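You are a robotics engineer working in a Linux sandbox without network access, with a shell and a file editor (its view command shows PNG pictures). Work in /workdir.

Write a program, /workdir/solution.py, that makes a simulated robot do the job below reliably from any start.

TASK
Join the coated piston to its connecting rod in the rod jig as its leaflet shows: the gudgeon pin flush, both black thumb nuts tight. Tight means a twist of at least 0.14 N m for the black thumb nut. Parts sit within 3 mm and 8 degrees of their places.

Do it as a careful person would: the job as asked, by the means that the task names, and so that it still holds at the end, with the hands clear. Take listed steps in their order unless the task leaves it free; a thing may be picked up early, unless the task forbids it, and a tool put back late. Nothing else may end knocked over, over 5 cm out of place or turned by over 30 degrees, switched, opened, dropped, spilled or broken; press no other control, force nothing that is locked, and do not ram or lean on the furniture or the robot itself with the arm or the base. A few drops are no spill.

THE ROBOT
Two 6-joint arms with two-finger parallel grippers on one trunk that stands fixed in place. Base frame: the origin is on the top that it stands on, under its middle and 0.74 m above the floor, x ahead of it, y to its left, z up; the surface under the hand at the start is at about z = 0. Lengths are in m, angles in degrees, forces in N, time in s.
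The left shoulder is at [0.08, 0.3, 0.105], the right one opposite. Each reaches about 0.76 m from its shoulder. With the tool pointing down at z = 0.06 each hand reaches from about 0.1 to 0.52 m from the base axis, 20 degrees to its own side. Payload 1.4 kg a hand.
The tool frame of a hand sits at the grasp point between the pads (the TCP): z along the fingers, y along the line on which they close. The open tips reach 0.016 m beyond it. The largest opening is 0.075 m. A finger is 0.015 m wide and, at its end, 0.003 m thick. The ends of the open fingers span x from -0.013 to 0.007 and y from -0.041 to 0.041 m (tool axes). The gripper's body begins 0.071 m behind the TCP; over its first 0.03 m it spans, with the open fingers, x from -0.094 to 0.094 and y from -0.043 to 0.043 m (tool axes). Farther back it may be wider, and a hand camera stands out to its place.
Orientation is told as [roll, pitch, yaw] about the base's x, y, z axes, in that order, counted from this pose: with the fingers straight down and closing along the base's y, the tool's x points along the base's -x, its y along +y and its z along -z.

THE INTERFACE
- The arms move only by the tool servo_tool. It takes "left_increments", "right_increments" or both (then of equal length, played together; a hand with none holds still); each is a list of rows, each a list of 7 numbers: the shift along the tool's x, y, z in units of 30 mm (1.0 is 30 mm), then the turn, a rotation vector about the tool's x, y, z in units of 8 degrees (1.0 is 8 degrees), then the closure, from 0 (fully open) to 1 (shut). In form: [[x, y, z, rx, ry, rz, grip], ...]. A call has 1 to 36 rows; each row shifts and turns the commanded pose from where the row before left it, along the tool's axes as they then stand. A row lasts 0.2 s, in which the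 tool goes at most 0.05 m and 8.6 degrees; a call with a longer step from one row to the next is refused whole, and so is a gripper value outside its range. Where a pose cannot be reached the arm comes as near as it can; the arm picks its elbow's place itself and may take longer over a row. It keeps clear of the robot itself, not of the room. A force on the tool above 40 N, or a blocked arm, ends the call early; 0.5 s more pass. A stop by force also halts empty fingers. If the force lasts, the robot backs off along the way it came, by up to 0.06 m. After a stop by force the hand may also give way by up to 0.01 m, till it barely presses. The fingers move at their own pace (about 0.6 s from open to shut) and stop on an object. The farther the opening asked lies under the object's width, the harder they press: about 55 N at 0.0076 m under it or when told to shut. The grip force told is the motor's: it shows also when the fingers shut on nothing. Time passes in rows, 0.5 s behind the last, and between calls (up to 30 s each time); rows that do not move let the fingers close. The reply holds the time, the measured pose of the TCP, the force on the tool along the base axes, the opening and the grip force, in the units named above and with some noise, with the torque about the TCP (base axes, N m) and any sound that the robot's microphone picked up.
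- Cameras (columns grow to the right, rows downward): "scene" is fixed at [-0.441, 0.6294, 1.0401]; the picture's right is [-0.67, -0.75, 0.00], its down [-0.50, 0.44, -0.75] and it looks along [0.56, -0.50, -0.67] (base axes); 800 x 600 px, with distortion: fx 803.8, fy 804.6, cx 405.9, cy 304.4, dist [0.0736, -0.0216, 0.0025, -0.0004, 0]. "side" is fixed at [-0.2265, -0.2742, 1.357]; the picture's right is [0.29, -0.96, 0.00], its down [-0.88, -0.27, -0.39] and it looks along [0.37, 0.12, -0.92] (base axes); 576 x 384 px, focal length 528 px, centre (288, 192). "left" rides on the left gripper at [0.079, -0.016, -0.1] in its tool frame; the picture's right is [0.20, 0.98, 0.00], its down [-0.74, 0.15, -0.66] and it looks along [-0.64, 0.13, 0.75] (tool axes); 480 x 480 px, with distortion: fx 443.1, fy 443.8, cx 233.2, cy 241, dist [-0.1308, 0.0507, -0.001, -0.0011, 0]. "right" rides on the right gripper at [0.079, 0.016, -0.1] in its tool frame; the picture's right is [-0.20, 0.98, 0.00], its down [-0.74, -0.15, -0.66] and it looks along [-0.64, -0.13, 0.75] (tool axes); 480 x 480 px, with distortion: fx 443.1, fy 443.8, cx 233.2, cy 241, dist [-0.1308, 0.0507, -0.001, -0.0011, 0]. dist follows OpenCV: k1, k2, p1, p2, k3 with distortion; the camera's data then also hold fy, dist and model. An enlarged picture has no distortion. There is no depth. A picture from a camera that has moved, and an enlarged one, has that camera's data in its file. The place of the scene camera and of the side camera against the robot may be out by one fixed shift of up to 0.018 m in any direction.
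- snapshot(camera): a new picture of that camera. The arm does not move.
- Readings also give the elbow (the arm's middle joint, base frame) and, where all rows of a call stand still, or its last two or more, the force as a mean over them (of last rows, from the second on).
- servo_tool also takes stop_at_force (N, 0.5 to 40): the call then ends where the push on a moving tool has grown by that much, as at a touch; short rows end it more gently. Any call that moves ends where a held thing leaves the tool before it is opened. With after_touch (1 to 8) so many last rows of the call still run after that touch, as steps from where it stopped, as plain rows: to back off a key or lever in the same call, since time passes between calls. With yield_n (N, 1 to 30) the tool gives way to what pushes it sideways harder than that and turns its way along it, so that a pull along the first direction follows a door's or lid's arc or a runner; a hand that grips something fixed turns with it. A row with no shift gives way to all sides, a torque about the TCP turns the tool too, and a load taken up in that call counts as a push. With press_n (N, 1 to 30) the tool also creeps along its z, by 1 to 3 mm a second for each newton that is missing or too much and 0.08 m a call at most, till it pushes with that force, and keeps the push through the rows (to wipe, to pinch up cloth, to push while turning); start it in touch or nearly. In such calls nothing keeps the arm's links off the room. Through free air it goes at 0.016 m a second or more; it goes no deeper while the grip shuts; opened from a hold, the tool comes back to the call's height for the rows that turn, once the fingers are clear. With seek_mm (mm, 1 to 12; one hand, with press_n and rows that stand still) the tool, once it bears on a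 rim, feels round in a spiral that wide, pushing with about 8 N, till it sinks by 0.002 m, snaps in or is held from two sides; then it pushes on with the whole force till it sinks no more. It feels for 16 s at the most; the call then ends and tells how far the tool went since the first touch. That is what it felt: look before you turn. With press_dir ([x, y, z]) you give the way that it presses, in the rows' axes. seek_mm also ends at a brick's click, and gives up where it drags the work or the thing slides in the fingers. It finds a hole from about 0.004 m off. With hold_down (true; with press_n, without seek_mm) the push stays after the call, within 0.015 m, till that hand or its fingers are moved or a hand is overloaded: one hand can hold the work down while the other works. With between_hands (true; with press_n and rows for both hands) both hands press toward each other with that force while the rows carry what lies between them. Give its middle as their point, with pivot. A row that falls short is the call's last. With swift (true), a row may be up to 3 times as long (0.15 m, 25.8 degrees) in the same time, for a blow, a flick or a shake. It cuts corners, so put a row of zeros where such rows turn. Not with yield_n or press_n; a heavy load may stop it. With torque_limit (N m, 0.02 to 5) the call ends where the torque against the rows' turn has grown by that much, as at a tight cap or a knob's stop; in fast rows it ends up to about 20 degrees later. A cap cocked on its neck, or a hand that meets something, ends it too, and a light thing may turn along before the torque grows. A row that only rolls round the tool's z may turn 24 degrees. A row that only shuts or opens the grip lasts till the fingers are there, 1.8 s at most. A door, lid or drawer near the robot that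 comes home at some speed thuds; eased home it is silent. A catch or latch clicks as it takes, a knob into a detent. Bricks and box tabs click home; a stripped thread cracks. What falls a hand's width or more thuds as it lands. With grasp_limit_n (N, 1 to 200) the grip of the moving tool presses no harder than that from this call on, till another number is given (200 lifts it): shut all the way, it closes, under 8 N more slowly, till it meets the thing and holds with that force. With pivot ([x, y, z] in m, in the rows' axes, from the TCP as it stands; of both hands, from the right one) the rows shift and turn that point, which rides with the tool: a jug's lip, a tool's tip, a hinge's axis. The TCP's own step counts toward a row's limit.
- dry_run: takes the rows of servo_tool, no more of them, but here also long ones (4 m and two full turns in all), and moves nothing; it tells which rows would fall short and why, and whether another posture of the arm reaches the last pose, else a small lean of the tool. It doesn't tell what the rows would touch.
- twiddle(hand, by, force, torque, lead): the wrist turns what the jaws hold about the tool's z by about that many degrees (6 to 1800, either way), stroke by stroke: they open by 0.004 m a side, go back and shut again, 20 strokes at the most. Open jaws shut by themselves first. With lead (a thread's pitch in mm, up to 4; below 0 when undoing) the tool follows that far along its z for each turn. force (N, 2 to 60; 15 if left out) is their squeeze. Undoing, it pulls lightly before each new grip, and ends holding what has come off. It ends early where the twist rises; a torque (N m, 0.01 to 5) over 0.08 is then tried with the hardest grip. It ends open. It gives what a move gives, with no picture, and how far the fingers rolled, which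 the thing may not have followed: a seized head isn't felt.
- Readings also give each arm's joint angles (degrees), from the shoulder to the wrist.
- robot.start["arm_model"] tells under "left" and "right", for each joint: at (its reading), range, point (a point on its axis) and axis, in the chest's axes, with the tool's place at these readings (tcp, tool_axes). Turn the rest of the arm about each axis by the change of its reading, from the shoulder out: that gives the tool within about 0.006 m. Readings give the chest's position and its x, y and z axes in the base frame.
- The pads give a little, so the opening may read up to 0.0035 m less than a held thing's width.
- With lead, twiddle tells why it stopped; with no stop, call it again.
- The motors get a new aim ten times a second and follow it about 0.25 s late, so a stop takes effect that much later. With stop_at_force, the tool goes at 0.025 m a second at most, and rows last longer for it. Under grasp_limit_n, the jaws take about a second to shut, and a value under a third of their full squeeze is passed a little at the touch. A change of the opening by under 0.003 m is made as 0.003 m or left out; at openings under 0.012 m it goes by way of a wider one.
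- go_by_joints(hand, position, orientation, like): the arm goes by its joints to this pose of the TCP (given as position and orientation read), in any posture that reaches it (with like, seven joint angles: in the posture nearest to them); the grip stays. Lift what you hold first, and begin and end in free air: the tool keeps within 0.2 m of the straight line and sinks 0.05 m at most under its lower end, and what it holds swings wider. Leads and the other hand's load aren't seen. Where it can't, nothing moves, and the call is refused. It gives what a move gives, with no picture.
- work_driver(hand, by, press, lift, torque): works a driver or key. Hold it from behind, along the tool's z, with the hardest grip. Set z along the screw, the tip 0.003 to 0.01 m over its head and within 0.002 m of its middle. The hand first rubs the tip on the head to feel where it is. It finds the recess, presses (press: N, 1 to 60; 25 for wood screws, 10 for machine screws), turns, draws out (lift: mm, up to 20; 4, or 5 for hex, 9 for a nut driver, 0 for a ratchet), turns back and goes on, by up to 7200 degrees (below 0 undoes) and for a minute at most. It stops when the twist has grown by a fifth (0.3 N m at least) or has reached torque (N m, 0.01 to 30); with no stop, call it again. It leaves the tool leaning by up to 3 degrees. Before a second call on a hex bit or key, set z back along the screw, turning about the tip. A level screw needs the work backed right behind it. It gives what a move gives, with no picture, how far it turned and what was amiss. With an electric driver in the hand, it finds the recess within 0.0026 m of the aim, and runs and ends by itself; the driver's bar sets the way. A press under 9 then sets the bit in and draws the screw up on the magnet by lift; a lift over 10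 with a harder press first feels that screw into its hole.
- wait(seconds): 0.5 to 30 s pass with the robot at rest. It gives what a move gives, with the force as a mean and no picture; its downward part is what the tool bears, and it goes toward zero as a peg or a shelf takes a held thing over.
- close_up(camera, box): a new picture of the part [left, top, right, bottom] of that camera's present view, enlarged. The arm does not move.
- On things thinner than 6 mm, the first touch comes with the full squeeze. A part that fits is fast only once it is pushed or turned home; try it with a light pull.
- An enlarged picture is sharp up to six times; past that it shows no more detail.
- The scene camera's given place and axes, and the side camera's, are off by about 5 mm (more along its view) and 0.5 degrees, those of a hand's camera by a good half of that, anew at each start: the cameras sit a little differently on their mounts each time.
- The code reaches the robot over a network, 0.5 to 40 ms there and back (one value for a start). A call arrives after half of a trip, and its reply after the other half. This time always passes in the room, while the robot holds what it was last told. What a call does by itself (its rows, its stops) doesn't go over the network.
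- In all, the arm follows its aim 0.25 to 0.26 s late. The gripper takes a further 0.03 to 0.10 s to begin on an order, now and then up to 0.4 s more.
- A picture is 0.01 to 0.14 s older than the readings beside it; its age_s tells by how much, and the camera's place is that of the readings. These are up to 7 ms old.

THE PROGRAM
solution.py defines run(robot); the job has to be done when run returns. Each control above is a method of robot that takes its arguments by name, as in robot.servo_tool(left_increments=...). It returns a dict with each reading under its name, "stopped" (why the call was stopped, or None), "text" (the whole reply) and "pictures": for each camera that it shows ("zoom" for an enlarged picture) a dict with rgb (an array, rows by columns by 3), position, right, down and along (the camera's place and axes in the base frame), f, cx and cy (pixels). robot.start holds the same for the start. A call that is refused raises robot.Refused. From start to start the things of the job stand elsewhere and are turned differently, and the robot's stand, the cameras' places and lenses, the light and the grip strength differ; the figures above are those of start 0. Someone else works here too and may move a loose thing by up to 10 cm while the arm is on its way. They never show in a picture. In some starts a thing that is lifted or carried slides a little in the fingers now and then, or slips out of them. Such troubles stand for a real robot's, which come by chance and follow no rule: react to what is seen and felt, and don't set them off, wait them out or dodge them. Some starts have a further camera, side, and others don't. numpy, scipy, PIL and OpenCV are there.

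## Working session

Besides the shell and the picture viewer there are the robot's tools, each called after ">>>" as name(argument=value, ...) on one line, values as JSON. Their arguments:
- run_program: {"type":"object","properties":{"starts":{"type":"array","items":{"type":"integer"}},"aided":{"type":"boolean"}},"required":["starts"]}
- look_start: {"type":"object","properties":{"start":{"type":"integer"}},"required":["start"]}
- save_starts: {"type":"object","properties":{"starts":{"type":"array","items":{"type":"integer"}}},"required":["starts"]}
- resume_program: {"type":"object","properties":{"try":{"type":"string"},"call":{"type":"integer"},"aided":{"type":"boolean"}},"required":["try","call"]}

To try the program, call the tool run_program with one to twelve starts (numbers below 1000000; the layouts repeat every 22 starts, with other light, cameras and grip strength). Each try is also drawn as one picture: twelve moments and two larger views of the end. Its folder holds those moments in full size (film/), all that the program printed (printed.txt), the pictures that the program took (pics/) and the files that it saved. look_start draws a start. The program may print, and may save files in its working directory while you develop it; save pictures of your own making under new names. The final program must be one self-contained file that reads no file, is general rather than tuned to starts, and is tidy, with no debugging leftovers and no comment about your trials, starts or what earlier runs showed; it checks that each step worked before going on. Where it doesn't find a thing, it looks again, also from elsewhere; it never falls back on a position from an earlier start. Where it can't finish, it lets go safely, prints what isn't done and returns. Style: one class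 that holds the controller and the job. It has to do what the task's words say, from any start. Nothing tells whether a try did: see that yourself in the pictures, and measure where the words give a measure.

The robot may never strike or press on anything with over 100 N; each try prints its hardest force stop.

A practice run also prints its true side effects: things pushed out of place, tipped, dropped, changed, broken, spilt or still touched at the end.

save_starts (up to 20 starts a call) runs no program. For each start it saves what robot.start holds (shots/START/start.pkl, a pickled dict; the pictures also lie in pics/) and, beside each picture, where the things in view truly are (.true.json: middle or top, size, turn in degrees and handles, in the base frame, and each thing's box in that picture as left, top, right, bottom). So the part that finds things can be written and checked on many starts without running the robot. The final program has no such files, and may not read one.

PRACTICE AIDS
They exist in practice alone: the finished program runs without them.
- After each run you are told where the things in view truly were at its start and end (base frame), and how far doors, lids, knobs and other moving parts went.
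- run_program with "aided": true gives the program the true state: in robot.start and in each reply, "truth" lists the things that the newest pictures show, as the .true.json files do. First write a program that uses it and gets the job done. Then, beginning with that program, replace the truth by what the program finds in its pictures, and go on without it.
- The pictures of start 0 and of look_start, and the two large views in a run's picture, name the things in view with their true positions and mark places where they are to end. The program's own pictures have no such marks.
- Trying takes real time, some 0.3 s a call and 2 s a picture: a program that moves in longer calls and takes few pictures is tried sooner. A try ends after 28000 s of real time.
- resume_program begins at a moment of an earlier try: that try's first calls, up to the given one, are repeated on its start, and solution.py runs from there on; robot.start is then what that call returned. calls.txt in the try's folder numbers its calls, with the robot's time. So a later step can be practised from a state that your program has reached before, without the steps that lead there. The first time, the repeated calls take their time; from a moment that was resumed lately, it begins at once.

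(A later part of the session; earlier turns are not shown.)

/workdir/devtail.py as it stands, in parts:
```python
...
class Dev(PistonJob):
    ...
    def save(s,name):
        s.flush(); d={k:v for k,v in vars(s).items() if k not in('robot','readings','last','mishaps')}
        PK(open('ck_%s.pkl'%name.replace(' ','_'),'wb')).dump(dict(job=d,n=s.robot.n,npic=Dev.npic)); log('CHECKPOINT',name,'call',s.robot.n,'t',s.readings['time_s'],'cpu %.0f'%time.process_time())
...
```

```bash
cd /workdir && sed -n 1940,2290p solution.py
```

```text
                plan = free and self.choose(part, holds, courses, self.surroundings(part))
                if not free or (plan and plan.rating > free.rating - 2.5):
                    break
                stop = free.stops[0]
                tools = [frame(share * stop.move) @ stop.pose @ free.tools[0] for share in (0, 1)]
                if not self.move_aside(others, [body for tool in tools for body in hand_bodies(tool, free.width)]):
                    break
            if plan:
                return plan
        return None

    def clear_way(self, part, stops):
        """Moves aside those loose parts that lie in or near a part's way into the jig."""
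        bodies = [(part.shape, frame(share * stop.move) @ stop.pose) for stop in stops for share in np.linspace(0, 1, 9)]
        distances = distance_field(body_points(bodies, 2 * MM), 2 * BERTH)
        for other in self.loose():
            room = np.inf if other is part else distances(body_points([(other.shape, other.pose)], 2 * MM)).min()
            if room < BERTH and not self.move_aside([other], bodies) and room < ROOMS[0]:
                raise Trouble('the %s lies in the way' % other.kind)

    def move_aside(self, parts, bodies):
        """Moves that one of some parts away which lies nearest to some bodies; tells whether there was a way to."""
        errand, distances = self.errand, cKDTree(body_points(bodies, 6 * MM)).query
        part = min(parts, key=lambda each: distances(carry(each.pose, each.shape.points))[0].min())
        for rests in (KINDS[part.kind].rests, KINDS[part.kind].rare):
            poses = (pose for pose in islice(self.free_poses(part, rests), 200) if distances(pose[:3, 3])[0] > 0.1)
            leg = self.plan_leg(part, self.table_stop(part.pose), islice(poses, 12), self.surroundings(part))
            if leg:
                self.pick(leg)
                self.put_down(leg.hand, leg.stops[1].pose)
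                self.errand = errand
                return True
        return False

    # ------------------------------------------------------------ taking a part and putting it down

    def go(self, hand, tool):
        joints = backward(self.arms[hand].base, tool)
        if self.margin(hand, joints) < -1 or not self.travel(hand, joints):
            raise Trouble('the %s hand found no way' % hand)

    def cramped(self, plan):
        """Tells whether a closer look has shown a part to lie so that the planned hold on it has no room."""
        part, stop, grasp = plan.part, plan.stops[0], plan.tools[0]
        if np.linalg.norm(pose_twist(inverse(stop.pose @ grasp) @ part.pose @ grasp) / spread(2, 3)) < 1:
            return False
        joints, obstacles = backward(self.arms[plan.hand].base, part.pose @ grasp), self.surroundings(part)[plan.hand]
        return self.clearance(plan.hand, joints[None], obstacles, plan.width + 2 * PICK_GAP, close=True)[0] < 0.6 * MM

    def pick(self, plan):
        """Takes a part as planned, watching it on the way in, and lifts it."""
        hand, part, grasp, arm = plan.hand, plan.part, plan.tools[0], self.arms[plan.hand]
        self.errand = plan
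        self.park(OTHER[hand])
        self.set_grip(hand, plan.width + 2 * PICK_GAP)
        self.go(hand, backed(part.pose @ grasp, BACK_OFF))
        self.unsettle(part, [2, 2, 0], [0, 0, 3])
        for length in (BACK_OFF, 18 * MM, 0):
            goal = backed(part.pose @ grasp, length)
            if length < BACK_OFF:
                self.shift(hand, backed(goal, 3 * MM * (length == 0)))
                self.settle(hand, goal, goal[:3, 3], spread(1.0 if length == 0 else 2.0, 1.2), length > 0)
            if not self.look_at(hand, part) and length:
                raise Trouble('the %s is not where it was' % part.kind)
            if length and self.cramped(plan):
                self.errand = None
                raise Trouble('the %s does not lie as it seemed to' % part.kind)
        for tolerance in (spread(0.7, 0.8), spread(2, 1.5)):
            self.settle(hand, part.pose @ grasp, self.tool(hand)[:3, 3], tolerance, False)
        if np.linalg.norm((part.pose @ grasp - self.tool(hand))[:3, 3]) > 4 * MM:
            raise Trouble('the hand was held up on its way to the %s' % part.kind)
        self.set_grip(hand, 0, grasp_limit_n=KINDS[part.kind].squeeze)
        hold = inverse(self.tool(hand)) @ part.pose
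        pinched = carry(hold, grasp[:3, 3])
        upright = rotation(np.cross(hold[:3, :3] @ grasp[:3, 1], EY))
        hold = frame(pinched * [1, 0, 1], upright) @ frame(-pinched) @ hold
        arm.load, arm.hold, arm.width, arm.misses = part, hold @ grasp @ inverse(plan.tools[1]), plan.width, 0
        self.note(self.readings)
        self.unsettle(part, [1.5, 0.7, 1.5], [1.5, 3, 1.5], self.tool(hand)[:3, :3], anew=True)
        self.check_grip(hand)
        self.shift(hand, frame(plan.stops[0].move) @ self.tool(hand))
        self.check_grip(hand)
        self.look_at(hand, part)

    def holds(self, hand):
        return -4.5 * MM < self.arms[hand].opening - self.arms[hand].width < 3 * MM

    def check_grip(self, hand):
        if not self.holds(hand):
            raise Trouble('the %s is not in the hand' % self.arms[hand].load.kind)

    def check_hold(self, hand, step):
        """Checks that a part which has slid in the fingers can still be set in."""
        arm = self.arms[hand]
        if np.abs(pose_twist(arm.hold @ self.errand.tools[1]) / spread(2.5, 5)).max() > 1:
            obstacles, stop = self.surroundings(arm.load)[hand], self.jig_stop(step, step.drop)
            tools = self.aim(hand, step, step.drop)[None]
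            if self.rate(hand, tools, stop, arm.width + 2 * RELEASE_GAP, obstacles, 0.6 * MM)[0] == -np.inf:
                raise Trouble('the %s has slid in the fingers' % arm.load.kind)

    def carry_to(self, hand, pose):
        """Takes the held part through the air to a pose; it may slide in the fingers on the way."""
        arm = self.arms[hand]
        self.go(hand, pose @ inverse(arm.hold))
        self.check_grip(hand)
        self.unsettle(arm.load, [1, 0.2, 1], [0.5, 2, 0.5], self.tool(hand)[:3, :3])
        if self.look_at(hand, arm.load) is False and self.find_load(hand):
            self.take_bearings(hand)
            self.look_at(hand, arm.load)

    def find_load(self, hand):
        """Looks for the held part farther off, where it may have slid and swung to; tells whether it was there."""
        arm, part, tips = self.arms[hand], self.arms[hand].load, self.tool(hand) @ frame(EZ * FINGER[0][0] * MM)
        view = self.picture(hand, carry(part.pose, part.shape.middle), 2 * part.shape.radius + 0.07)
        held, shifts = inverse(tips) @ part.pose, np.array(list(product((-8, 0, 8), [0], (0, 8, 16, 24)))) * MM
        slides = [frame(shift) @ turned(EY, angle) for shift, angle in product(shifts, (-15, 0, 15))]
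        best = search(view, part.shape, tips @ slides @ held, self.things(part), LEANING, 5 * MM, 6)[0]
        slide = inverse(tips) @ best.pose @ inverse(held)
        if best.score < LEAST_SCORE + 0.1 or angle_between(slide[:3, 1], EY) > 8:
            return False
        middle, turn = carry(held, part.shape.middle), turned(EY, rotation_vector(slide)[1] / DEG)
        slide = frame((carry(slide, middle) - carry(turn, middle)) * [1, 0, 1]) @ turn
        arm.hold = inverse(self.tool(hand)) @ tips @ slide @ held
        self.note(self.readings)
        self.unsettle(part, [2, 0.5, 2], [1, 4, 1], self.tool(hand)[:3, :3], anew=True)
        return True

    def release(self, hand, back=BACK_OFF):
        """Lets go of the load and backs off."""
        arm, part = self.arms[hand], self.arms[hand].load
        self.set_grip(hand, max(arm.width, arm.opening) + 2 * RELEASE_GAP)
        arm.load = None
        self.unsettle(part, [1, 1, 2], 2, anew=True)
        self.shift(hand, backed(self.tool(hand), back), 3 * MM, False)

    def put_down(self, hand, pose):
        arm, part = self.arms[hand], self.arms[hand].load
        self.carry_to(hand, frame(EZ * LIFT) @ pose)
        for height in (12 * MM, 4 * MM):
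            self.shift(hand, frame(EZ * height) @ pose @ inverse(arm.hold))
        self.settle(hand, pose @ inverse(arm.hold), pose[:3, 3], spread((3, 3, 0.8), 1.5), False, 8)
        if part.pose[2, 3] > pose[2, 3] + 8 * MM:
            raise Trouble('the %s was held up on its way down' % part.kind)
        self.release(hand)
        pose = tipped(part.kind, part.pose, KINDS[part.kind].rests + KINDS[part.kind].rare, 30)
        self.found(part, pose, carry(pose, part.shape.middle) + EZ)
        if not self.look_at(hand, part):
            raise Trouble('the %s did not stay where it was put' % part.kind)

    def lay_down(self, hand):
        """Puts the held part back where it lay, or else on a free spot, as gently as its hold allows."""
        arm, part, home = self.arms[hand], self.arms[hand].load, self.errand.stops[0].pose
        kind, obstacles, held = KINDS[part.kind], self.surroundings(part)[hand], [frame(axes=part.pose[:3, :3])]
        options = [(kind.rests, 0), (kind.rests, 5), (kind.rare, 0), (kind.rests, 15), (held, 0)]
        spots = (frame(EZ * height * MM) @ pose for rests, height in options
                 for pose in islice(self.free_poses(part, rests), 40))
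        for pose in chain([] if self.in_jig(part, home) else [home], spots):
            poses, opening = pose @ kind.alike, arm.width + 2 * RELEASE_GAP
            ratings = self.rate(hand, poses @ inverse(arm.hold), self.table_stop(pose), opening, obstacles, MM)
            if np.isfinite(ratings).any():
                return self.put_down(hand, poses[np.argmax(ratings)])
        raise Trouble('no spot was found for the %s' % part.kind)

    # ------------------------------------------------------------ bringing a part to its place

    def aim(self, hand, step, gap, mate=None):
        """The tool's pose that has the held part a gap short of its place."""
        return self.seat(step, gap, mate) @ inverse(self.arms[hand].hold)

    def gap(self, part, step, gate):
        """How far a part is short of its place."""
        seat = self.seat(step, 0, gate.mate)
        return (carry(part.pose, gate.point) - carry(seat, gate.point)) @ seat[:3, :3] @ step.place[:3, :3].T @ step.way

    def stand_ins(self, hand, tools):
        """An arm's bodies with its tool at each of some poses, and as it is."""
        arm = self.arms[hand]
        postures = backward(arm.base, np.array([*tools, self.tool(hand)]))
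        return [arm_bodies(hand, arm.base, joints, arm.opening) for joints in postures if np.isfinite(joints).all()]

    def post(self, hand, point, others, cost):
        """Brings a hand's camera, clear of some bodies, to that view of a point whose eye costs least, near by if it can."""
        arm = self.arms[hand]
        for distances in ((0.19, 0.3), (0.3, 0.42)):
            options = self.viewpoints(hand, point, distances, (0, 55), 8000, others)[:120]
            order = np.argsort([cost(eye) for eye in (forward(arm.base, options) @ arm.mount)[:, :3, 3]])
            if any(self.travel(hand, joints) and self.take_bearings(hand) for joints in options[order[:4]]):
                return True
        return False

    def post_watcher(self, hand, tools, part, pose, gate):
        """Brings the other hand's camera to where it adds most to what is known of how a part stands to a gate.

        The part will be at a pose then and the hand at the first of some poses, all of which the camera keeps clear of."""
        worker = self.stand_ins(hand, tools)
        shown, mates = (part.shape, pose), [(each.shape, each.pose) for each in self.placed.values()]
        middle, point, scales = carry(pose, part.shape.middle), carry(pose, gate.point), self.scales(gate.fit)
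        effects = self.thing_effects(part, point) - self.thing_effects(self.placed[gate.mate], point)
        known = np.linalg.inv(effects @ self.doubt @ effects.T + np.diag(0.2 * gate.fit ** 2))

        def cost(eye):
            view = imagined_view(eye, middle, 2 * part.shape.radius + 0.05)
            left = blur(view, [shown], worker[0] + mates, point) + blur(view, mates, worker[0] + [shown], point)
            return np.trace(scales @ np.linalg.inv(known + np.linalg.inv(left)) @ scales.T)

        return self.post(OTHER[hand], middle, sum(worker, [shown]), cost)

    def watch_gate(self, hand, step, gate):
        final = self.aim(hand, step, step.drop)
        tools = [self.aim(hand, step, gate.contact + HOVER), final, backed(final, step.back)]
        self.post_watcher(hand, tools, self.arms[hand].load, self.seat(step, gate.contact + HOVER), gate)
        self.follow(hand, False)

    def mates(self, part=None):
        return [each for each in self.placed.values() if each is not self.jig and each is not part]

    def watch(self, part, hands=HANDS):
        """Sights a part and those that are in place; tells whether a camera found it, or None if none could show it."""
        found = [self.look_at(hand, part, self.mates(part)) for hand in hands]
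        return max((each for each in found if each is not None), default=None)

    def inspect(self, part, gate):
        """Sights a part in the jig with both hands, each from where it sees most."""
        for hand in HANDS:
            self.post_watcher(hand, [], part, part.pose, gate)
        return self.watch(part)

    def jostle_mates(self, kept=0.95):
        for mate in self.mates():
            self.jostle(mate, kept)

    def follow(self, hand, touching):
        """Sights the held part and its mates again; where they may have touched, all of them may have moved."""
        arm, part = self.arms[hand], self.arms[hand].load
        self.unsettle(part, np.array([0.1, 0.03, 0.1]) * (1 + 2 * touching), 0.15 + 0.3 * touching, self.tool(hand)[:3, :3])
        if touching:
            self.jostle_mates()
        self.check_grip(hand)
        found = self.watch(part, [hand, OTHER[hand]])
        arm.misses = 0 if found else arm.misses + (found is not None)
        if arm.misses > 2:
            raise Trouble('the %s was lost from sight' % part.kind)

    def steer(self, hand, step, gate, gap, nudge=np.zeros(3)):
        """The tool's goal for a gap, nudged aside where the fit is close, and where the gate's point is now."""
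        aside = self.jig.pose[:3, :3] @ (nudge * gate.fit[:3] * (gate.fit[:3] < 0.75 * MM))
        return frame(aside) @ self.aim(hand, step, gap, gate.mate), carry(self.arms[hand].load.pose, gate.point)

    def inward(self, step):
        return -self.jig.pose[:3, :3] @ step.way

    def line_up(self, hand, step, gate, level, free, slack=1.0, nudge=np.zeros(3)):
        """Brings the held part to a level, its gap short of its place, and lines it up there as well as the arm can.

        Where a part sticks that is no longer in free air, it is eased off and pushed on harder, a little aside."""
        def off(gap, tolerance):
            return np.linalg.norm(self.error(hand, *self.steer(hand, step, gate, gap, nudge), tolerance))

        part, force, wiggle, tries = self.arms[hand].load, SHOVE, 0, 0
        loose = np.maximum(gate.fit, spread(1.2, 1.2)) if free else 2 * gate.fit
        for _ in range(25):
            gap = self.gap(part, step, gate)
            tries += abs(gap - level) < HOVER
            if off(level, slack * gate.fit) < 1.4 or tries > (7 if free else 3) or force > HARDEST_SHOVE:
                return
            if (gap < gate.contact or not free) and off(gap, np.maximum(2 * loose, spread(5, 5))) > 1:
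                raise Trouble('the %s has jammed' % step.name)
            if free and off(gap, loose) > 2.5 and gap > level + 3 * MM:
                self.settle(hand, *self.steer(hand, step, gate, gap), loose)
            elif free and gap > level + 6 * MM:
                self.shift(hand, self.aim(hand, step, max(gap - 0.03, level + 0.3 * (gap - level)), gate.mate), 3 * MM)
            else:
                goal = self.steer(hand, step, gate, max(level, gap - 4 * MM), nudge + wiggle)
                tolerance, wiggle = slack * gate.fit if gap < level + 4 * MM else loose, 0
                if not self.advance(hand, *goal, tolerance, free, self.inward(step), force * (not free)):
                    force, wiggle = force + SHOVE, NUDGES[force // SHOVE] * (not free)
                    self.settle(hand, *self.steer(hand, step, gate, gap + HOVER, nudge + wiggle), gate.fit, False, 8)
            self.follow(hand, not free)
            self.check_hold(hand, step)

    def thread(self, hand, step, gate, free):
        """Lines the held part up at a gate and leads it through; where it lands on the rim, tries again a little aside."""
        part = self.arms[hand].load
        for nudge in NUDGES:
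            self.line_up(hand, step, gate, gate.contact + HOVER, free, nudge=nudge)
            if self.gap(part, step, gate) > gate.contact + 3 * HOVER:
                break
            for force in [0] if free else [0, 2 * SHOVE]:
                goal = self.steer(hand, step, gate, gate.contact - 2 * ENTERED, nudge)
                self.advance(hand, *goal, 1.4 * gate.fit, False, self.inward(step), force)
                self.follow(hand, True)
                if self.gap(part, step, gate) < gate.contact - ENTERED:
                    return
            self.check_hold(hand, step)
        raise Trouble('the %s did not go in' % step.name)

    def approach(self, hand, step, gate, free):
        """Brings the held part near a gate, and sights it there from two sides."""
        self.watch_gate(hand, step, gate)
        if self.gap(self.arms[hand].load, step, gate) > gate.contact + 4 * HOVER:
            self.line_up(hand, step, gate, gate.contact + 3 * HOVER, free, 2.5)
        self.watch_gate(hand, step, gate)
        self.check_hold(hand, step)

    def set_in(self, hand, step):
        """Leads the held part through its gates and lets it go."""
        part = self.arms[hand].load
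        for gate in step.gates:
            self.approach(hand, step, gate, gate is step.gates[0])
            self.thread(hand, step, gate, gate is step.gates[0])
        self.line_up(hand, step, gate, step.drop, False, 2)
        if self.gap(part, step, gate) > step.drop + 2 * HOVER:
            raise Trouble('the %s did not go home' % step.name)
        if GUIDES.get(part.kind) == 'rod':
            self.line_up(hand, step, CENTRING, step.drop, False)
        self.release(hand, step.back)
        self.jostle_mates(0.8)
        if step.way[2]:
            part.pose = frame(EZ * (THREAD_START * (part.kind == 'nut') - self.gap(part, step, gate))) @ part.pose

    def sits(self, part, step):
        """Tells whether a part is in its place, as far as is known."""
        limits = np.where(step.gates[-1].fit > 5 * DEG, np.pi, spread(2, 4))
        return np.abs(self.scales(limits) @ gap_at(part.pose[:3, 3], part.pose, self.seat(step))).max() < 1

    def confirm(self, part, step):
        """Checks that a part sits in its place; in doubt, from other sides too. The pin has just been gauged."""
        seen = (part.kind == 'pin' or self.watch(part)) and self.sits(part, step)
        if not seen and not (self.inspect(part, step.gates[-1]) and self.sits(part, step)):
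            raise Trouble('the %s does not sit right' % step.name)
        part.place, self.placed[step.name], spot = step.place, part, part.pose[:3, 3]
        self.jostle(part, 0)
        part.pose[:3, 3] = spot
        self.watch(part)

    # ------------------------------------------------------------ the pin

    def post_gauger(self, hand, tools, step):
        """Brings the other hand's camera to where it sees all of its own end of the pin's bore, aslant."""
        worker, seat = self.stand_ins(hand, tools), self.seat(step)
        outward = seat[:3, 1] * (1 if hand == 'right' else -1)
        end = seat[:3, 3] + 26 * MM * outward
        screens = worker[0] + [(each.shape, each.pose) for each in self.placed.values()]

        def cost(eye):
            view = imagined_view(eye, end, 0.1)
            rim = carry(inverse(view.pose), end + 12 * MM * CIRCLE @ seat[:3, :3].T)
            covered = hidden(view, rim, front_triangles(view, screens)).mean()
            return abs(angle_between(eye - end, outward) - 52) + 100 * (covered + np.linalg.norm(eye - end))

        return self.post(OTHER[hand], end, sum(worker, []), cost)
```

```bash
cd /workdir && sed -n 2290,2575p solution.py
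```

```text
        return self.post(OTHER[hand], end, sum(worker, []), cost)

    def gauge(self, hand, part, step):
        """Finds where a nearly flush pin is in its bore, from its dark hole; tells whether a hand's camera showed that."""
        view, seat = self.enlarge(hand, part, self.mates(part)), self.seat(step)
        eye, gaps = carry(inverse(seat), view.pose[:3, 3]), np.linspace(-4.5, 4.5, 91) * MM
        ends = gaps[:, None, None] * step.way + np.sign(eye[1]) * PIN_END * MM * EY
        hole, face = (tones_at(view, carry(seat, ends + radius * MM * CIRCLE)) for radius in (3.8, 5.5))
        contrasts, slant = (face - hole).mean(1), angle_between(np.abs(eye), EY)
        if contrasts.max() < max(0.4, 1.2 * contrasts[0], 1.2 * contrasts[-1]) or not 30 < slant < 72:
            return False
        part.pose = self.seat(step, gaps[np.argmax(contrasts)])
        self.unsettle(part, 0.3, 0.5, anew=True)
        return True

    def level(self, hand, step, stance):
        """The gap that the pin has if it touches the fingertips."""
        return (self.seat(step) - self.tool(hand) @ inverse(stance))[:3, 3] @ self.inward(step)

    def push(self, hand, part, step, stance):
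        """Drives the pin before the fingertips; tells whether it came nearly flush."""
        gap, force = self.gap(part, step, PUSH_GATE), SHOVE
        for _ in range(15):
            self.watch(self.placed['piston'])
            level = self.level(hand, step, stance)
            if level < NEARLY_FLUSH + MM or force > HARDEST_SHOVE:
                break
            free, tips = level > gap + 6 * MM, (self.tool(hand) @ inverse(stance))[:3, 3]
            goal = self.seat(step, max(NEARLY_FLUSH, gap + 3 * MM if free else level - 4 * MM)) @ stance
            if not self.advance(hand, goal, tips, 2 * PUSH_GATE.fit, free, self.inward(step), force * (not free)):
                force += SHOVE
            gap = min(gap, self.level(hand, step, stance))
            part.pose = self.seat(step, gap)
            self.jostle_mates()
        return level < NEARLY_FLUSH + MM

    def tap(self, hand, part, step, stance):
        """Drives the pin on pulse by pulse, till the other hand sees its far end come flush."""
        for _ in range(30):
            self.jostle_mates()
            seen, level = self.gauge(OTHER[hand], part, step), self.level(hand, step, stance)
            gap = self.gap(part, step, PUSH_GATE) if seen else level - 0.3 * MM
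            astray = self.error(hand, self.seat(step, level) @ stance, part.pose[:3, 3], 4 * PUSH_GATE.fit)
            if gap < FLUSH / 2 or level < -3 * MM or np.linalg.norm(astray) > 1.5:
                break
            goal = self.seat(step, level - np.clip(max(gap, level - 2.5 * MM) / 2, 0.5 * MM, 1.5 * MM))
            self.settle(hand, goal @ stance, goal[:3, 3], spread((2, 0.25, 2), (2, 5, 6)), tries=1)
            part.pose = self.seat(step, min(gap, level))

    def find_pin(self, part, step):
        """Sights the pin in its bore, or gauges it if it is nearly flush; tells whether it was there."""
        if abs(self.gap(part, step, PUSH_GATE)) > 4 * MM:
            found = self.watch(part)
        else:
            found = any(self.post_gauger(hand, [], step) and self.gauge(OTHER[hand], part, step) for hand in HANDS)
        self.unsettle(part, [0, 1.5 * (not found), 0], 0, self.jig.pose[:3, :3])
        return found or self.inspect(part, PUSH_GATE)

    def push_home(self, part, ways):
        """Pushes the pin in, from whichever side it stands out, till it is flush."""
        for tolerance in np.linspace(FLUSH, 2 * FLUSH, 7):
            if not self.find_pin(part, ways[0]):
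                raise Trouble('the pin was lost from sight')
            gap, step = max(((self.gap(part, step, PUSH_GATE), step) for step in ways), key=lambda each: each[0])
            if gap < tolerance:
                return
            stop = self.jig_stop(step, 3.5 * MM)
            stop.move, stop.back, stop.gap = stop.move * (gap + 0.012) / step.run, 0, 0
            plan = self.open_up(part, pushes(), [stop])
            if not plan:
                break
            hand, stance = plan.hand, plan.tools[0]
            tools = [self.seat(step, level) @ stance for level in (0, gap + 0.012)]
            self.park(OTHER[hand])
            self.go(hand, backed(tools[1], 0.02))
            self.set_grip(hand, PUSH_OPENING)
            self.shift(hand, tools[1])
            self.post_gauger(hand, tools, step)
            if self.push(hand, part, step, stance):
                self.tap(hand, part, step, stance)
            self.shift(hand, tools[1], 3 * MM, False)
        raise Trouble('the pin could not be pushed flush')

    # ------------------------------------------------------------ the nuts

    def plan_stroke(self, part, step):
        """The hand with the longest stroke for a nut on its stud, and the tool's poses along it in its seat's axes."""
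        options, rolls = [], np.array([turned(EZ, -angle) for angle in range(0, 360, 6)])
        for hand, obstacles in self.surroundings(part).items():
            for grasp, merit in zip(NUT_GRASPS.tools, NUT_GRASPS.merits):
                stop = Record(move=EZ * (THREAD_START + 3 * MM), back=0)
                free = np.isfinite(self.rate(hand, self.seat(step) @ rolls @ grasp, stop, NUT_OPENING, obstacles, MM))
                for first in np.flatnonzero(free & ~np.roll(free, 1)):
                    count = np.argmin(np.roll(free, -first))
                    options.append((count + 4 * merit, hand, np.roll(rolls, -first, axis=0)[1:count - 1] @ grasp))
        options = [option for option in options if len(option[2]) > 5]
        if not options:
            raise Trouble('the %s cannot be turned' % step.name)
        return max(options, key=lambda option: option[0])[1:]

    def turn_nut(self, hand, tools):
        """Takes a nut, turns it through the tool's poses and lets go; tells whether it got tight on the way."""
        arm = self.arms[hand]
        self.set_grip(hand, 0, grasp_limit_n=NUT_SQUEEZE)
        held = abs(arm.opening - 19 * MM) < 3 * MM
        tight = held and not self.glide(hand, backward(arm.base, tools[1:]), False, torque_limit=TIGHT)
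        tight = tight and 'torque' in str(self.readings['stopped']) and abs(arm.opening - 19 * MM) < 3 * MM
        self.set_grip(hand, NUT_OPENING)
        if not held:
            raise Trouble('the nut is not between the fingers')
        return tight

    def straddle(self, hand, part, step, stroke):
        """Brings the open fingers down round a nut, at a pose of its stroke that can be reached from above."""
        def poses(height):
            return self.seat(step, self.gap(part, step, step.gates[0]) + height) @ stroke

        margins = self.margin(hand, backward(self.arms[hand].base, poses(OVER_NUT)))
        entry = np.argmax(np.minimum(margins, 3) + np.abs(poses(0)[:, :3, 1] @ self.jig.pose[:3, 1]))
        self.park(OTHER[hand])
        self.set_grip(hand, NUT_OPENING)
        self.go(hand, poses(OVER_NUT)[entry])
        self.post_watcher(hand, poses(0)[::3], part, part.pose, step.gates[0])
        self.watch(part)
        self.settle(hand, poses(OVER_NUT)[entry], part.pose[:3, 3], spread(1.5, 2))
        self.shift(hand, poses(3 * MM)[entry], 3 * MM, False)
        return poses(0)

    def screw_down(self, part, step):
        """Turns a nut down its stud till it is seated and has stopped two strokes in a row by its twist.

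        Each stroke is aimed between the stud and the stud's place in the jig, which keeps the rod upright."""
        hand, stroke = self.plan_stroke(part, step)
        arm, gate, lifted, stops = self.arms[hand], step.gates[0], frame(EZ * 3 * MM), 0
        tools = self.straddle(hand, part, step, stroke)
        for _ in range(STROKES):
            here = np.argmax(tools[:, :3, 0] @ self.tool(hand)[:3, 0])
            self.glide_afresh(hand, backward(arm.base, np.r_[lifted @ tools[here:0:-1], tools[:1]]))
            self.jostle_mates()
            self.unsettle(part, [0.3, 0.3, 0.6], 0.5)
            self.watch(part)
            gap = self.gap(part, step, gate)
            if not self.entered(part, step):
                break
            seat = self.seat(step, gap, 'jig')
            seat[:3, 3] += (self.seat(step, gap) - seat)[:3, 3] * [0.5, 0.5, 1]
            tools = seat @ stroke
            self.settle(hand, tools[0], carry(seat, part.shape.middle), spread(1.2, 1.5), False, 8)
            if np.linalg.norm((tools[0] - self.tool(hand))[:3, 3]) > 6 * MM:
                raise Trouble('the hand was held up at the %s' % step.name)
            stops = stops + 1 if self.turn_nut(hand, tools) and gap < 1.5 * MM else 0
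            if stops == 2:
                return self.shift(hand, lifted @ self.tool(hand), 3 * MM, False)
        raise Trouble('the %s did not get tight' % step.name)

    # ------------------------------------------------------------ the steps

    def loose(self, kind=None):
        return [part for part in self.parts if kind in (None, part.kind) and part.place is None and part.pose is not None]

    def plan_pick(self, parts, goals):
        """A plan to take one of some parts to a goal, or else by way of the table, or None."""
        plans = [self.plan(part, self.table_stop(part.pose), goals, self.surroundings(part)) for part in parts]
        for part in parts:
            start = self.table_stop(part.pose)
            if not any(plans) and self.open_up(part, grasps(part.kind, True), [start]):
                plans = [self.plan(part, start, goals, self.surroundings(part)) or self.plan_relay(part, start, goals)]
        return max(filter(None, plans), key=lambda plan: plan.rating, default=None)

    def fetch(self, ways):
        """Takes a part for a step in a hold that it can be set in with: one that lies in the jig, or the right way up."""
        kind, goals = ways[0].kind, [self.jig_stop(step, step.drop) for step in ways]
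        if any(part.kind == kind for part in self.missing()):
            raise Trouble('a %s was not found' % kind)
        merits = [3 * self.in_jig(part) + nearest_up(kind, [ways[0].place], part.pose)[2] for part in self.loose(kind)]
        parts = [part for part, merit in zip(self.loose(kind), merits) if merit > max(merits) - 0.5]
        self.errand = Record(part=parts[0], stops=[], tools=[])
        self.clear_way(parts[0], goals)
        if self.open_up(parts[0], setting_grasps(kind), goals):
            for plan in islice(iter(lambda: self.plan_pick(parts, goals), None), LEGS):
                self.pick(plan)
                if plan.stops[1].step:
                    return plan
                self.put_down(plan.hand, plan.stops[1].pose)
        raise Trouble('no way was found to take the %s' % ways[0].name)

    def in_jig(self, part, pose=None):
        x, y, z = carry(inverse(self.jig.pose) @ (part.pose if pose is None else pose), part.shape.middle)
        return abs(x) < 0.045 and abs(y) < 0.03 + 0.05 * (z > 0.035)

    def entered(self, part, step):
        """Tells whether a part is in its place, or, if it is the pin or a nut, on its way there."""
        gap = self.gap(part, step, step.gates[-1])
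        aside = np.linalg.norm(part.pose[:3, 3] - self.seat(step, max(gap, 0))[:3, 3])
        if part.kind == 'nut':
            return gap < STUD_GATE.contact and aside < 4 * MM
        if part.kind == 'pin':
            return gap < 40 * MM and aside < 10 * MM and abs(part.pose[:3, 1] @ self.inward(step)) > np.cos(15 * DEG)
        return self.sits(part, step)

    def attempt(self, ways):
        begun = [(part, step) for part, step in product(self.loose(ways[0].kind), ways) if self.entered(part, step)]
        if begun:
            part, step = begun[0]
            self.errand = Record(part=part, stops=[], tools=[])
            if part.kind == 'pin':
                part.pose = self.seat(step, self.gap(part, step, PUSH_GATE))
        else:
            plan = self.fetch(ways)
            part, step = plan.part, plan.stops[1].step
            self.carry_to(plan.hand, self.seat(step, step.run))
            self.set_in(plan.hand, step)
        if part.kind == 'pin':
            self.push_home(part, ways)
        if part.kind == 'nut':
            self.screw_down(part, step)
        self.confirm(part, step)

    def empty_hands(self):
        """Puts back what a hand still holds, with the other one out of its way, and parks both."""
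        for hand in sorted(HANDS, key=lambda hand: self.arms[hand].load is not None):
            arm = self.arms[hand]
            if arm.load and self.holds(hand):
                step = self.errand.stops[1].step
                if step and self.in_jig(arm.load):
                    out = self.seat(step, step.run) - self.seat(step, self.gap(arm.load, step, step.gates[-1]))
                    self.shift(hand, frame(out[:3, 3]) @ self.tool(hand), 3 * MM, False)
                self.park(OTHER[hand])
                self.lay_down(hand)
            elif arm.load:
                self.release(hand)
            elif self.clearance(hand, self.joints(hand)[None], self.obstacles(hand), arm.opening)[0] < 5 * MM:
                self.shift(hand, backed(self.tool(hand), BACK_OFF), 3 * MM, False)
            self.park(hand)
        for hand in HANDS:
            self.park(hand)

    def shows_at(self, part, pose, step):
        """Tells whether a part can be seen at about some pose in the jig; if not, it counts as missing."""
        part.pose = pose
        self.unsettle(part, 2, 3, anew=True)
        if not self.inspect(part, step.gates[-1]):
            part.pose = None
        for hand in HANDS:
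            self.park(hand)
        return part.pose is not None

    def regroup(self, ways):
        """After a mishap: empties the hands and finds the part that was being handled anew.

        It is looked for where it was last, then on the table, and then in its place, into which it may have fallen."""
        self.empty_hands()
        errand = self.errand
        if not errand or errand.part.place is not None:
            return self.recover()
        for stop, tool in zip(errand.stops, errand.tools):
            self.arms[errand.hand].failures.append(stop.pose @ tool)
        part, last = errand.part, errand.last if errand.part.pose is None else errand.part.pose
        self.errand = Record(part=part, last=last, stops=[], tools=[])
        inside, part.pose = self.in_jig(part, last), None
        if not (inside and self.shows_at(part, last, ways[0])):
            self.recover(last[:3, 3])
        if inside and part.pose is None and part.kind != 'pin':
            self.shows_at(part, self.seat(ways[0]), ways[0])

    def do(self, ways):
        """Carries out a step, starting afresh where something goes wrong; tells whether it is done.

        Where it keeps going wrong, the step before it is gone over as well."""
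        self.errand = None
        for attempt in range(ATTEMPTS):
            try:
                if attempt:
                    self.regroup(ways)
                if attempt % 3 == 2 and not self.go_over_last():
                    break
                self.attempt(ways)
                return True
            except self.mishaps as trouble:
                print('At the %s: %s.' % (ways[0].name, trouble))
        return False

    def go_over(self, ways):
        """Looks again at a step that is done, and mends it if later work has disturbed it; tells whether it holds."""
        part = self.placed.pop(ways[0].name)
        self.jostle(part, 0.5)
```

>>> run_program(starts=[1071,1072,1073,1074,1075,1076,1077,1078,1079,1080,1081,1082])

```text
start 1071: the program ran to its end; ended at 2254 s after 1438 calls; force stops 0; side effects: none; picture: runs/046_start1071/film.png
truly, at the start (base frame, m): 
truly, at the end (base frame, m): crown guard middle [0.345, -0.21, 0.016], turned -19.0 degrees; coated piston middle [0.345, -0.21, 0.034], turned 0.0 degrees; connecting rod middle [0.346, -0.21, 0.086], turned -180.0 degrees; gudgeon pin middle [0.345, -0.211, 0.04], turned 179.0 degrees; bearing shell middle [0.346, -0.21, 0.103], turned -180.0 degrees; shell keeper middle [0.346, -0.211, 0.112], turned -180.0 degrees; bearing shell middle [0.346, -0.211, 0.123], turned -1.0 degrees; rod cap middle [0.345, -0.21, 0.125], turned 180.0 degrees; black thumb nut middle [0.374, -0.21, 0.139], turned 150.0 degrees; black thumb nut middle [0.318, -0.21, 0.14], turned -108.0 degrees; wide bright piston middle [0.245, 0.28, 0.023], turned -65.0 degrees; narrow bright piston middle [0.327, 0.28, 0.02], turned -130.0 degrees; wide bright piston middle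 [0.327, 0.185, 0.023], turned 10.0 degrees; narrow bright piston middle [0.245, 0.185, 0.02], turned -20.0 degrees; ribbed parts rest middle [0.265, -0.41, 0.005], turned -90.0 degrees; marking pallet middle [0.345, 0.46, 0.045], turned -90.0 degrees
The piston is on its rod: the pin is flush and both nuts are tight.

start 1072: the program ran to its end; ended at 2359 s after 1519 calls; force stops 0; side effects: none; picture: runs/046_start1072/film.png
truly, at the start (base frame, m): 
truly, at the end (base frame, m): crown guard middle [0.345, -0.21, 0.016], turned -113.0 degrees; coated piston middle [0.345, -0.21, 0.034], turned 0.0 degrees; connecting rod middle [0.345, -0.21, 0.086], turned 179.0 degrees; gudgeon pin middle [0.345, -0.21, 0.04], turned 0.0 degrees; bearing shell middle [0.346, -0.211, 0.103], turned -1.0 degrees; shell keeper middle [0.346, -0.211, 0.112], turned -1.0 degrees; bearing shell middle [0.346, -0.21, 0.123], turned 179.0 degrees; rod cap middle [0.345, -0.21, 0.125], turned 179.0 degrees; black thumb nut middle [0.318, -0.21, 0.14], turned 112.0 degrees; black thumb nut middle [0.374, -0.21, 0.139], turned 59.0 degrees; wide bright piston middle [0.245, 0.28, 0.023], turned -65.0 degrees; narrow bright piston middle [0.327, 0.28, 0.02], turned -130.0 degrees; wide bright piston middle [0.327, 0.185, 0.023], turned 10.0 degrees; narrow bright piston middle [0.245, 0.185, 0.02], turned -20.0 degrees; ribbed parts rest middle [0.26, -0.421, 0.005], turned -93.0 degrees; marking pallet middle [0.345, 0.46, 0.045], turned -90.0 degrees
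The piston is on its rod: the pin is flush and both nuts are tight.

start 1073: the program ran to its end; ended at 2295 s after 1437 calls; force stops 0; side effects: none; picture: runs/046_start1073/film.png
truly, at the start (base frame, m): 
truly, at the end (base frame, m): crown guard middle [0.295, -0.06, 0.016], turned -92.0 degrees; coated piston middle [0.295, -0.06, 0.034], turned -180.0 degrees; connecting rod middle [0.296, -0.06, 0.086], turned -180.0 degrees; gudgeon pin middle [0.295, -0.06, 0.04], turned 0.0 degrees; bearing shell middle [0.296, -0.061, 0.103], turned 0.0 degrees; shell keeper middle [0.296, -0.062, 0.112], turned -180.0 degrees; bearing shell middle [0.295, -0.061, 0.123], turned -180.0 degrees; rod cap middle [0.295, -0.061, 0.125], turned 0.0 degrees; black thumb nut middle [0.324, -0.06, 0.139], turned -125.0 degrees; black thumb nut middle [0.268, -0.06, 0.14], turned -143.0 degrees; wide bright piston middle [0.277, 0.335, 0.023], turned 10.0 degrees; steel piston pin middle [0.346, -0.53, 0.167], turned 0.0 degrees; steel piston pin middle [0.272, -0.53, 0.167], turned 0.0 degrees; narrow bright piston middle [0.195, 0.335, 0.02], turned -20.0 degrees; narrow bright piston middle [0.277, 0.43, 0.02], turned -130.0 degrees; grey pin tray middle [0.29, -0.55, 0.143], turned 0.0 degrees
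At the journal: the spool does not lie as it seemed to.
The piston is on its rod: the pin is flush and both nuts are tight.

start 1074: the program ran to its end; ended at 2587 s after 1702 calls; force stops 0; side effects: none; picture: runs/046_start1074/film.png
truly, at the start (base frame, m): 
truly, at the end (base frame, m): crown guard middle [0.345, -0.21, 0.016], turned -77.0 degrees; coated piston middle [0.345, -0.21, 0.034], turned 180.0 degrees; connecting rod middle [0.345, -0.21, 0.086], turned -180.0 degrees; gudgeon pin middle [0.345, -0.211, 0.04], turned 180.0 degrees; bearing shell middle [0.346, -0.21, 0.103], turned 0.0 degrees; shell keeper middle [0.346, -0.21, 0.112], turned -180.0 degrees; bearing shell middle [0.346, -0.21, 0.123], turned -180.0 degrees; rod cap middle [0.345, -0.21, 0.125], turned 0.0 degrees; black thumb nut middle [0.318, -0.21, 0.14], turned -123.0 degrees; black thumb nut middle [0.374, -0.21, 0.139], turned 149.0 degrees; narrow bright piston middle [0.327, 0.28, 0.02], turned -130.0 degrees; wide bright piston middle [0.245, 0.28, 0.023], turned -65.0 degrees; wide bright piston middle [0.327, 0.185, 0.023], turned 10.0 degrees; narrow bright piston middle [0.245, 0.185, 0.02], turned -20.0 degrees; ribbed parts rest middle [0.265, -0.41, 0.005], turned -90.0 degrees; marking pallet middle [0.345, 0.46, 0.045], turned -90.0 degrees
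At the piston: the piston is not where it was.
At the rod: the rod does not sit right.
The piston is on its rod: the pin is flush and both nuts are tight.

start 1075: the program ran to its end; ended at 2258 s after 1425 calls; force stops 0; side effects: none; picture: runs/046_start1075/film.png
truly, at the start (base frame, m): 
truly, at the end (base frame, m): crown guard middle [0.295, -0.11, 0.016], turned -149.0 degrees; coated piston middle [0.295, -0.11, 0.034], turned 179.0 degrees; connecting rod middle [0.296, -0.11, 0.086], turned -180.0 degrees; gudgeon pin middle [0.295, -0.11, 0.04], turned 179.0 degrees; bearing shell middle [0.296, -0.11, 0.103], turned 180.0 degrees; shell keeper middle [0.296, -0.111, 0.113], turned 0.0 degrees; bearing shell middle [0.296, -0.11, 0.123], turned 180.0 degrees; rod cap middle [0.296, -0.11, 0.125], turned 180.0 degrees; black thumb nut middle [0.324, -0.11, 0.139], turned 35.0 degrees; black thumb nut middle [0.268, -0.11, 0.14], turned 116.0 degrees; wide bright piston middle [0.277, 0.285, 0.023], turned 10.0 degrees; narrow bright piston middle [0.277, 0.38, 0.02], turned -130.0 degrees; narrow bright piston middle [0.195, 0.285, 0.02], turned -20.0 degrees; mask plate middle [0.407, 0.322, 0.013], turned -90.0 degrees; wide bright piston middle [0.195, 0.38, 0.023], turned -65.0 degrees; ribbed parts rest middle [0.215, -0.31, 0.005], turned -90.0 degrees
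At the piston: the piston has jammed.
The piston is on its rod: the pin is flush and both nuts are tight.

start 1076: the program ran to its end; ended at 2281 s after 1448 calls; force stops 0; side effects: none; picture: runs/046_start1076/film.png
truly, at the start (base frame, m): 
truly, at the end (base frame, m): crown guard middle [0.345, -0.11, 0.016], turned -106.0 degrees; coated piston middle [0.345, -0.11, 0.034], turned -180.0 degrees; connecting rod middle [0.346, -0.11, 0.086], turned 180.0 degrees; gudgeon pin middle [0.345, -0.11, 0.04], turned 0.0 degrees; bearing shell middle [0.346, -0.11, 0.103], turned 180.0 degrees; shell keeper middle [0.346, -0.11, 0.112], turned 0.0 degrees; bearing shell middle [0.346, -0.11, 0.123], turned 180.0 degrees; rod cap middle [0.345, -0.11, 0.125], turned -1.0 degrees; black thumb nut middle [0.374, -0.11, 0.139], turned 163.0 degrees; black thumb nut middle [0.318, -0.11, 0.14], turned 102.0 degrees; wide bright piston middle [0.327, 0.285, 0.023], turned 10.0 degrees; narrow bright piston middle [0.245, 0.285, 0.02], turned -20.0 degrees; narrow bright piston middle [0.327, 0.38, 0.02], turned -130.0 degrees; wide bright piston middle [0.245, 0.38, 0.023], turned -65.0 degrees; ribbed parts rest middle [0.265, -0.31, 0.005], turned -90.0 degrees; steel piston pin middle [0.322, -0.58, 0.167], turned 0.0 degrees
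The piston is on its rod: the pin is flush and both nuts are tight.

start 1077: the program ran to its end; ended at 2418 s after 1490 calls; force stops 0; side effects: none; picture: runs/046_start1077/film.png
truly, at the start (base frame, m): 
truly, at the end (base frame, m): crown guard middle [0.345, -0.21, 0.016], turned -115.0 degrees; coated piston middle [0.345, -0.21, 0.034], turned -1.0 degrees; connecting rod middle [0.345, -0.21, 0.086], turned -180.0 degrees; gudgeon pin middle [0.345, -0.21, 0.04], turned 0.0 degrees; bearing shell middle [0.346, -0.21, 0.103], turned -180.0 degrees; shell keeper middle [0.346, -0.21, 0.112], turned 0.0 degrees; bearing shell middle [0.346, -0.21, 0.123], turned -180.0 degrees; rod cap middle [0.346, -0.21, 0.125], turned -180.0 degrees; black thumb nut middle [0.318, -0.21, 0.14], turned -88.0 degrees; black thumb nut middle [0.374, -0.21, 0.139], turned -54.0 degrees; wide bright piston middle [0.245, 0.28, 0.023], turned -65.0 degrees; narrow bright piston middle [0.327, 0.28, 0.02], turned -130.0 degrees; narrow bright piston middle [0.245, 0.185, 0.02], turned -20.0 degrees; ribbed parts rest middle [0.265, -0.41, 0.005], turned -90.0 degrees; marking pallet middle [0.345, 0.46, 0.045], turned -90.0 degrees; mask plate middle [0.457, 0.222, 0.013], turned -90.0 degrees
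At the gudgeon pin: the pin is not in the hand.
At the far nut: the nut is not where it was.
The piston is on its rod: the pin is flush and both nuts are tight.

start 1078: the program ran to its end; ended at 2505 s after 1631 calls; force stops 0; side effects: none; picture: runs/046_start1078/film.png
truly, at the start (base frame, m): 
truly, at the end (base frame, m): crown guard middle [0.345, -0.11, 0.016], turned -174.0 degrees; coated piston middle [0.345, -0.11, 0.034], turned 179.0 degrees; connecting rod middle [0.345, -0.11, 0.086], turned -179.0 degrees; gudgeon pin middle [0.345, -0.11, 0.04], turned 180.0 degrees; bearing shell middle [0.346, -0.11, 0.103], turned -179.0 degrees; shell keeper middle [0.346, -0.111, 0.112], turned -179.0 degrees; bearing shell middle [0.346, -0.11, 0.123], turned 1.0 degrees; rod cap middle [0.345, -0.11, 0.125], turned -179.0 degrees; black thumb nut middle [0.318, -0.11, 0.14], turned -172.0 degrees; black thumb nut middle [0.374, -0.11, 0.139], turned 145.0 degrees; wide bright piston middle [0.327, 0.285, 0.023], turned 10.0 degrees; narrow bright piston middle [0.245, 0.285, 0.02], turned -20.0 degrees; narrow bright piston middle [0.327, 0.38, 0.02], turned -130.0 degrees; ribbed parts rest middle [0.271, -0.338, 0.005], turned -87.0 degrees; wide bright piston middle [0.245, 0.38, 0.023], turned -65.0 degrees; steel piston pin middle [0.322, -0.58, 0.167], turned 0.0 degrees
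At the gudgeon pin: the pin does not lie as it seemed to.
At the gudgeon pin: the pin is not in the hand.
At the gudgeon pin: the pin does not lie as it seemed to.
The piston is on its rod: the pin is flush and both nuts are tight.

start 1079: the program ran to its end; ended at 2350 s after 1504 calls; force stops 0; side effects: none; picture: runs/046_start1079/film.png
truly, at the start (base frame, m): 
truly, at the end (base frame, m): crown guard middle [0.295, -0.06, 0.016], turned 73.0 degrees; coated piston middle [0.295, -0.06, 0.034], turned -1.0 degrees; connecting rod middle [0.295, -0.06, 0.086], turned 180.0 degrees; gudgeon pin middle [0.296, -0.06, 0.04], turned -1.0 degrees; bearing shell middle [0.294, -0.061, 0.103], turned 0.0 degrees; shell keeper middle [0.294, -0.061, 0.112], turned 180.0 degrees; bearing shell middle [0.294, -0.061, 0.123], turned 180.0 degrees; rod cap middle [0.293, -0.061, 0.125], turned 180.0 degrees; black thumb nut middle [0.322, -0.06, 0.14], turned -153.0 degrees; black thumb nut middle [0.266, -0.06, 0.139], turned -48.0 degrees; wide bright piston middle [0.277, 0.335, 0.023], turned 10.0 degrees; steel piston pin middle [0.272, -0.53, 0.167], turned 0.0 degrees; steel piston pin middle [0.346, -0.53, 0.167], turned 0.0 degrees; narrow bright piston middle [0.195, 0.335, 0.02], turned -20.0 degrees; ribbed parts rest middle [0.215, -0.26, 0.005], turned -90.0 degrees; narrow bright piston middle [0.277, 0.43, 0.02], turned -130.0 degrees
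The piston is on its rod: the pin is flush and both nuts are tight.

start 1080: the program ran to its end; ended at 2438 s after 1584 calls; force stops 0; side effects: none; picture: runs/046_start1080/film.png
truly, at the start (base frame, m): 
truly, at the end (base frame, m): crown guard middle [0.345, -0.21, 0.016], turned -121.0 degrees; coated piston middle [0.345, -0.21, 0.034], turned 0.0 degrees; connecting rod middle [0.345, -0.21, 0.086], turned 180.0 degrees; gudgeon pin middle [0.345, -0.21, 0.04], turned 0.0 degrees; bearing shell middle [0.346, -0.21, 0.103], turned 0.0 degrees; shell keeper middle [0.346, -0.211, 0.113], turned 180.0 degrees; bearing shell middle [0.346, -0.211, 0.123], turned 180.0 degrees; rod cap middle [0.345, -0.211, 0.125], turned -180.0 degrees; black thumb nut middle [0.318, -0.21, 0.14], turned 22.0 degrees; black thumb nut middle [0.374, -0.21, 0.139], turned 12.0 degrees; wide bright piston middle [0.245, 0.28, 0.023], turned -65.0 degrees; narrow bright piston middle [0.327, 0.28, 0.02], turned -130.0 degrees; wide bright piston middle [0.327, 0.185, 0.023], turned 10.0 degrees; narrow bright piston middle [0.245, 0.185, 0.02], turned -20.0 degrees; ribbed parts rest middle [0.265, -0.41, 0.005], turned -90.0 degrees; marking pallet middle [0.345, 0.46, 0.045], turned -90.0 degrees
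At the lower shell: the shell is not where it was.
The piston is on its rod: the pin is flush and both nuts are tight.

start 1081: the program ran to its end; ended at 2425 s after 1610 calls; force stops 0; side effects: none; picture: runs/046_start1081/film.png
truly, at the start (base frame, m): 
truly, at the end (base frame, m): crown guard middle [0.345, -0.11, 0.016], turned 141.0 degrees; coated piston middle [0.345, -0.11, 0.034], turned 179.0 degrees; connecting rod middle [0.345, -0.11, 0.086], turned -179.0 degrees; gudgeon pin middle [0.345, -0.11, 0.04], turned -1.0 degrees; bearing shell middle [0.346, -0.11, 0.103], turned -179.0 degrees; shell keeper middle [0.346, -0.11, 0.112], turned 1.0 degrees; bearing shell middle [0.346, -0.11, 0.123], turned -179.0 degrees; rod cap middle [0.346, -0.11, 0.125], turned 1.0 degrees; black thumb nut middle [0.318, -0.11, 0.14], turned -133.0 degrees; black thumb nut middle [0.374, -0.11, 0.139], turned 157.0 degrees; wide bright piston middle [0.327, 0.285, 0.023], turned 10.0 degrees; narrow bright piston middle [0.245, 0.285, 0.02], turned -20.0 degrees; wide bright piston middle [0.245, 0.38, 0.023], turned -65.0 degrees; narrow bright piston middle [0.327, 0.38, 0.02], turned -130.0 degrees; ribbed parts rest middle [0.265, -0.31, 0.005], turned -90.0 degrees; steel piston pin middle [0.322, -0.58, 0.167], turned 0.0 degrees
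The piston is on its rod: the pin is flush and both nuts are tight.

start 1082: the program ran to its end; ended at 2627 s after 1662 calls; force stops 0; side effects: none; picture: runs/046_start1082/film.png
truly, at the start (base frame, m): 
truly, at the end (base frame, m): crown guard middle [0.295, -0.06, 0.016], turned -89.0 degrees; coated piston middle [0.295, -0.06, 0.034], turned -1.0 degrees; connecting rod middle [0.295, -0.06, 0.086], turned -179.0 degrees; gudgeon pin middle [0.295, -0.059, 0.04], turned -1.0 degrees; bearing shell middle [0.295, -0.06, 0.103], turned 1.0 degrees; shell keeper middle [0.295, -0.06, 0.112], turned 1.0 degrees; bearing shell middle [0.295, -0.06, 0.123], turned 1.0 degrees; rod cap middle [0.295, -0.06, 0.125], turned 0.0 degrees; black thumb nut middle [0.323, -0.06, 0.14], turned -143.0 degrees; black thumb nut middle [0.267, -0.06, 0.14], turned -165.0 degrees; wide bright piston middle [0.277, 0.335, 0.023], turned 10.0 degrees; steel piston pin middle [0.272, -0.53, 0.167], turned 0.0 degrees; steel piston pin middle [0.346, -0.53, 0.167], turned 0.0 degrees; narrow bright piston middle [0.195, 0.335, 0.02], turned -20.0 degrees; narrow bright piston middle [0.277, 0.43, 0.02], turned -130.0 degrees; ribbed parts rest middle [0.215, -0.26, 0.005], turned -90.0 degrees
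At the rod: the rod is not in the hand.
At the upper shell: the shell is not where it was.
At the upper shell: the shell is not in the hand.
At the upper shell: the shell is not in the hand.
The piston is on its rod: the pin is flush and both nuts are tight.
```

```bash
cd /workdir && cp solution.py final_046.py && ls runs/046_start1071 && ls runs/046_start1071/pics | tail -8 && ls runs/046_start1071/film && tail -5 runs/046_start1071/calls.txt | cut -c1-300; du -sh runs; df -h /workdir | tail -1
```

```text
calls.txt
film
film.png
pics
printed.txt
solution.py
991_zoom.json
991_zoom.png
992_zoom.json
992_zoom.png
995_zoom.json
995_zoom.png
996_zoom.json
996_zoom.png
00_0s.png
01_56s.png
02_122s.png
03_200s.png
04_308s.png
05_496s.png
06_820s.png
07_1012s.png
08_1245s.png
09_1538s.png
10_1898s.png
11_2254s.png
1434 2240.2 s go_by_joints
1435 2247.9 s servo_tool
1436 2249.1 s servo_tool
1437 2249.8 s go_by_joints
1438 2254.2 s servo_tool
32G	runs
/dev/vda        252G   34G   48G  42% /
```

```bash
cd /workdir && cat > t140.py <<'E'
import sys,glob,os
from PIL import Image, ImageDraw
run=sys.argv[1]
dirs=sorted(glob.glob('runs/%s_start*'%run))
W=320
m=Image.new('RGB',(W*4,W*((len(dirs)+3)//4)))
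for i,d in enumerate(dirs):
    z=sorted(glob.glob(d+'/pics/*_zoom.png'),key=lambda p:int(os.path.basename(p).split('_')[0]))
    im=Image.open(z[-3]).convert('RGB').resize((W,W),Image.LANCZOS)
    ImageDraw.Draw(im).text((4,4),d.split('start')[1],fill=(255,255,0))
    m.paste(im,(i%4*W,i//4*W))
m.save('view/m.png')
E
python t140.py 046
```

```text
(no output)
```

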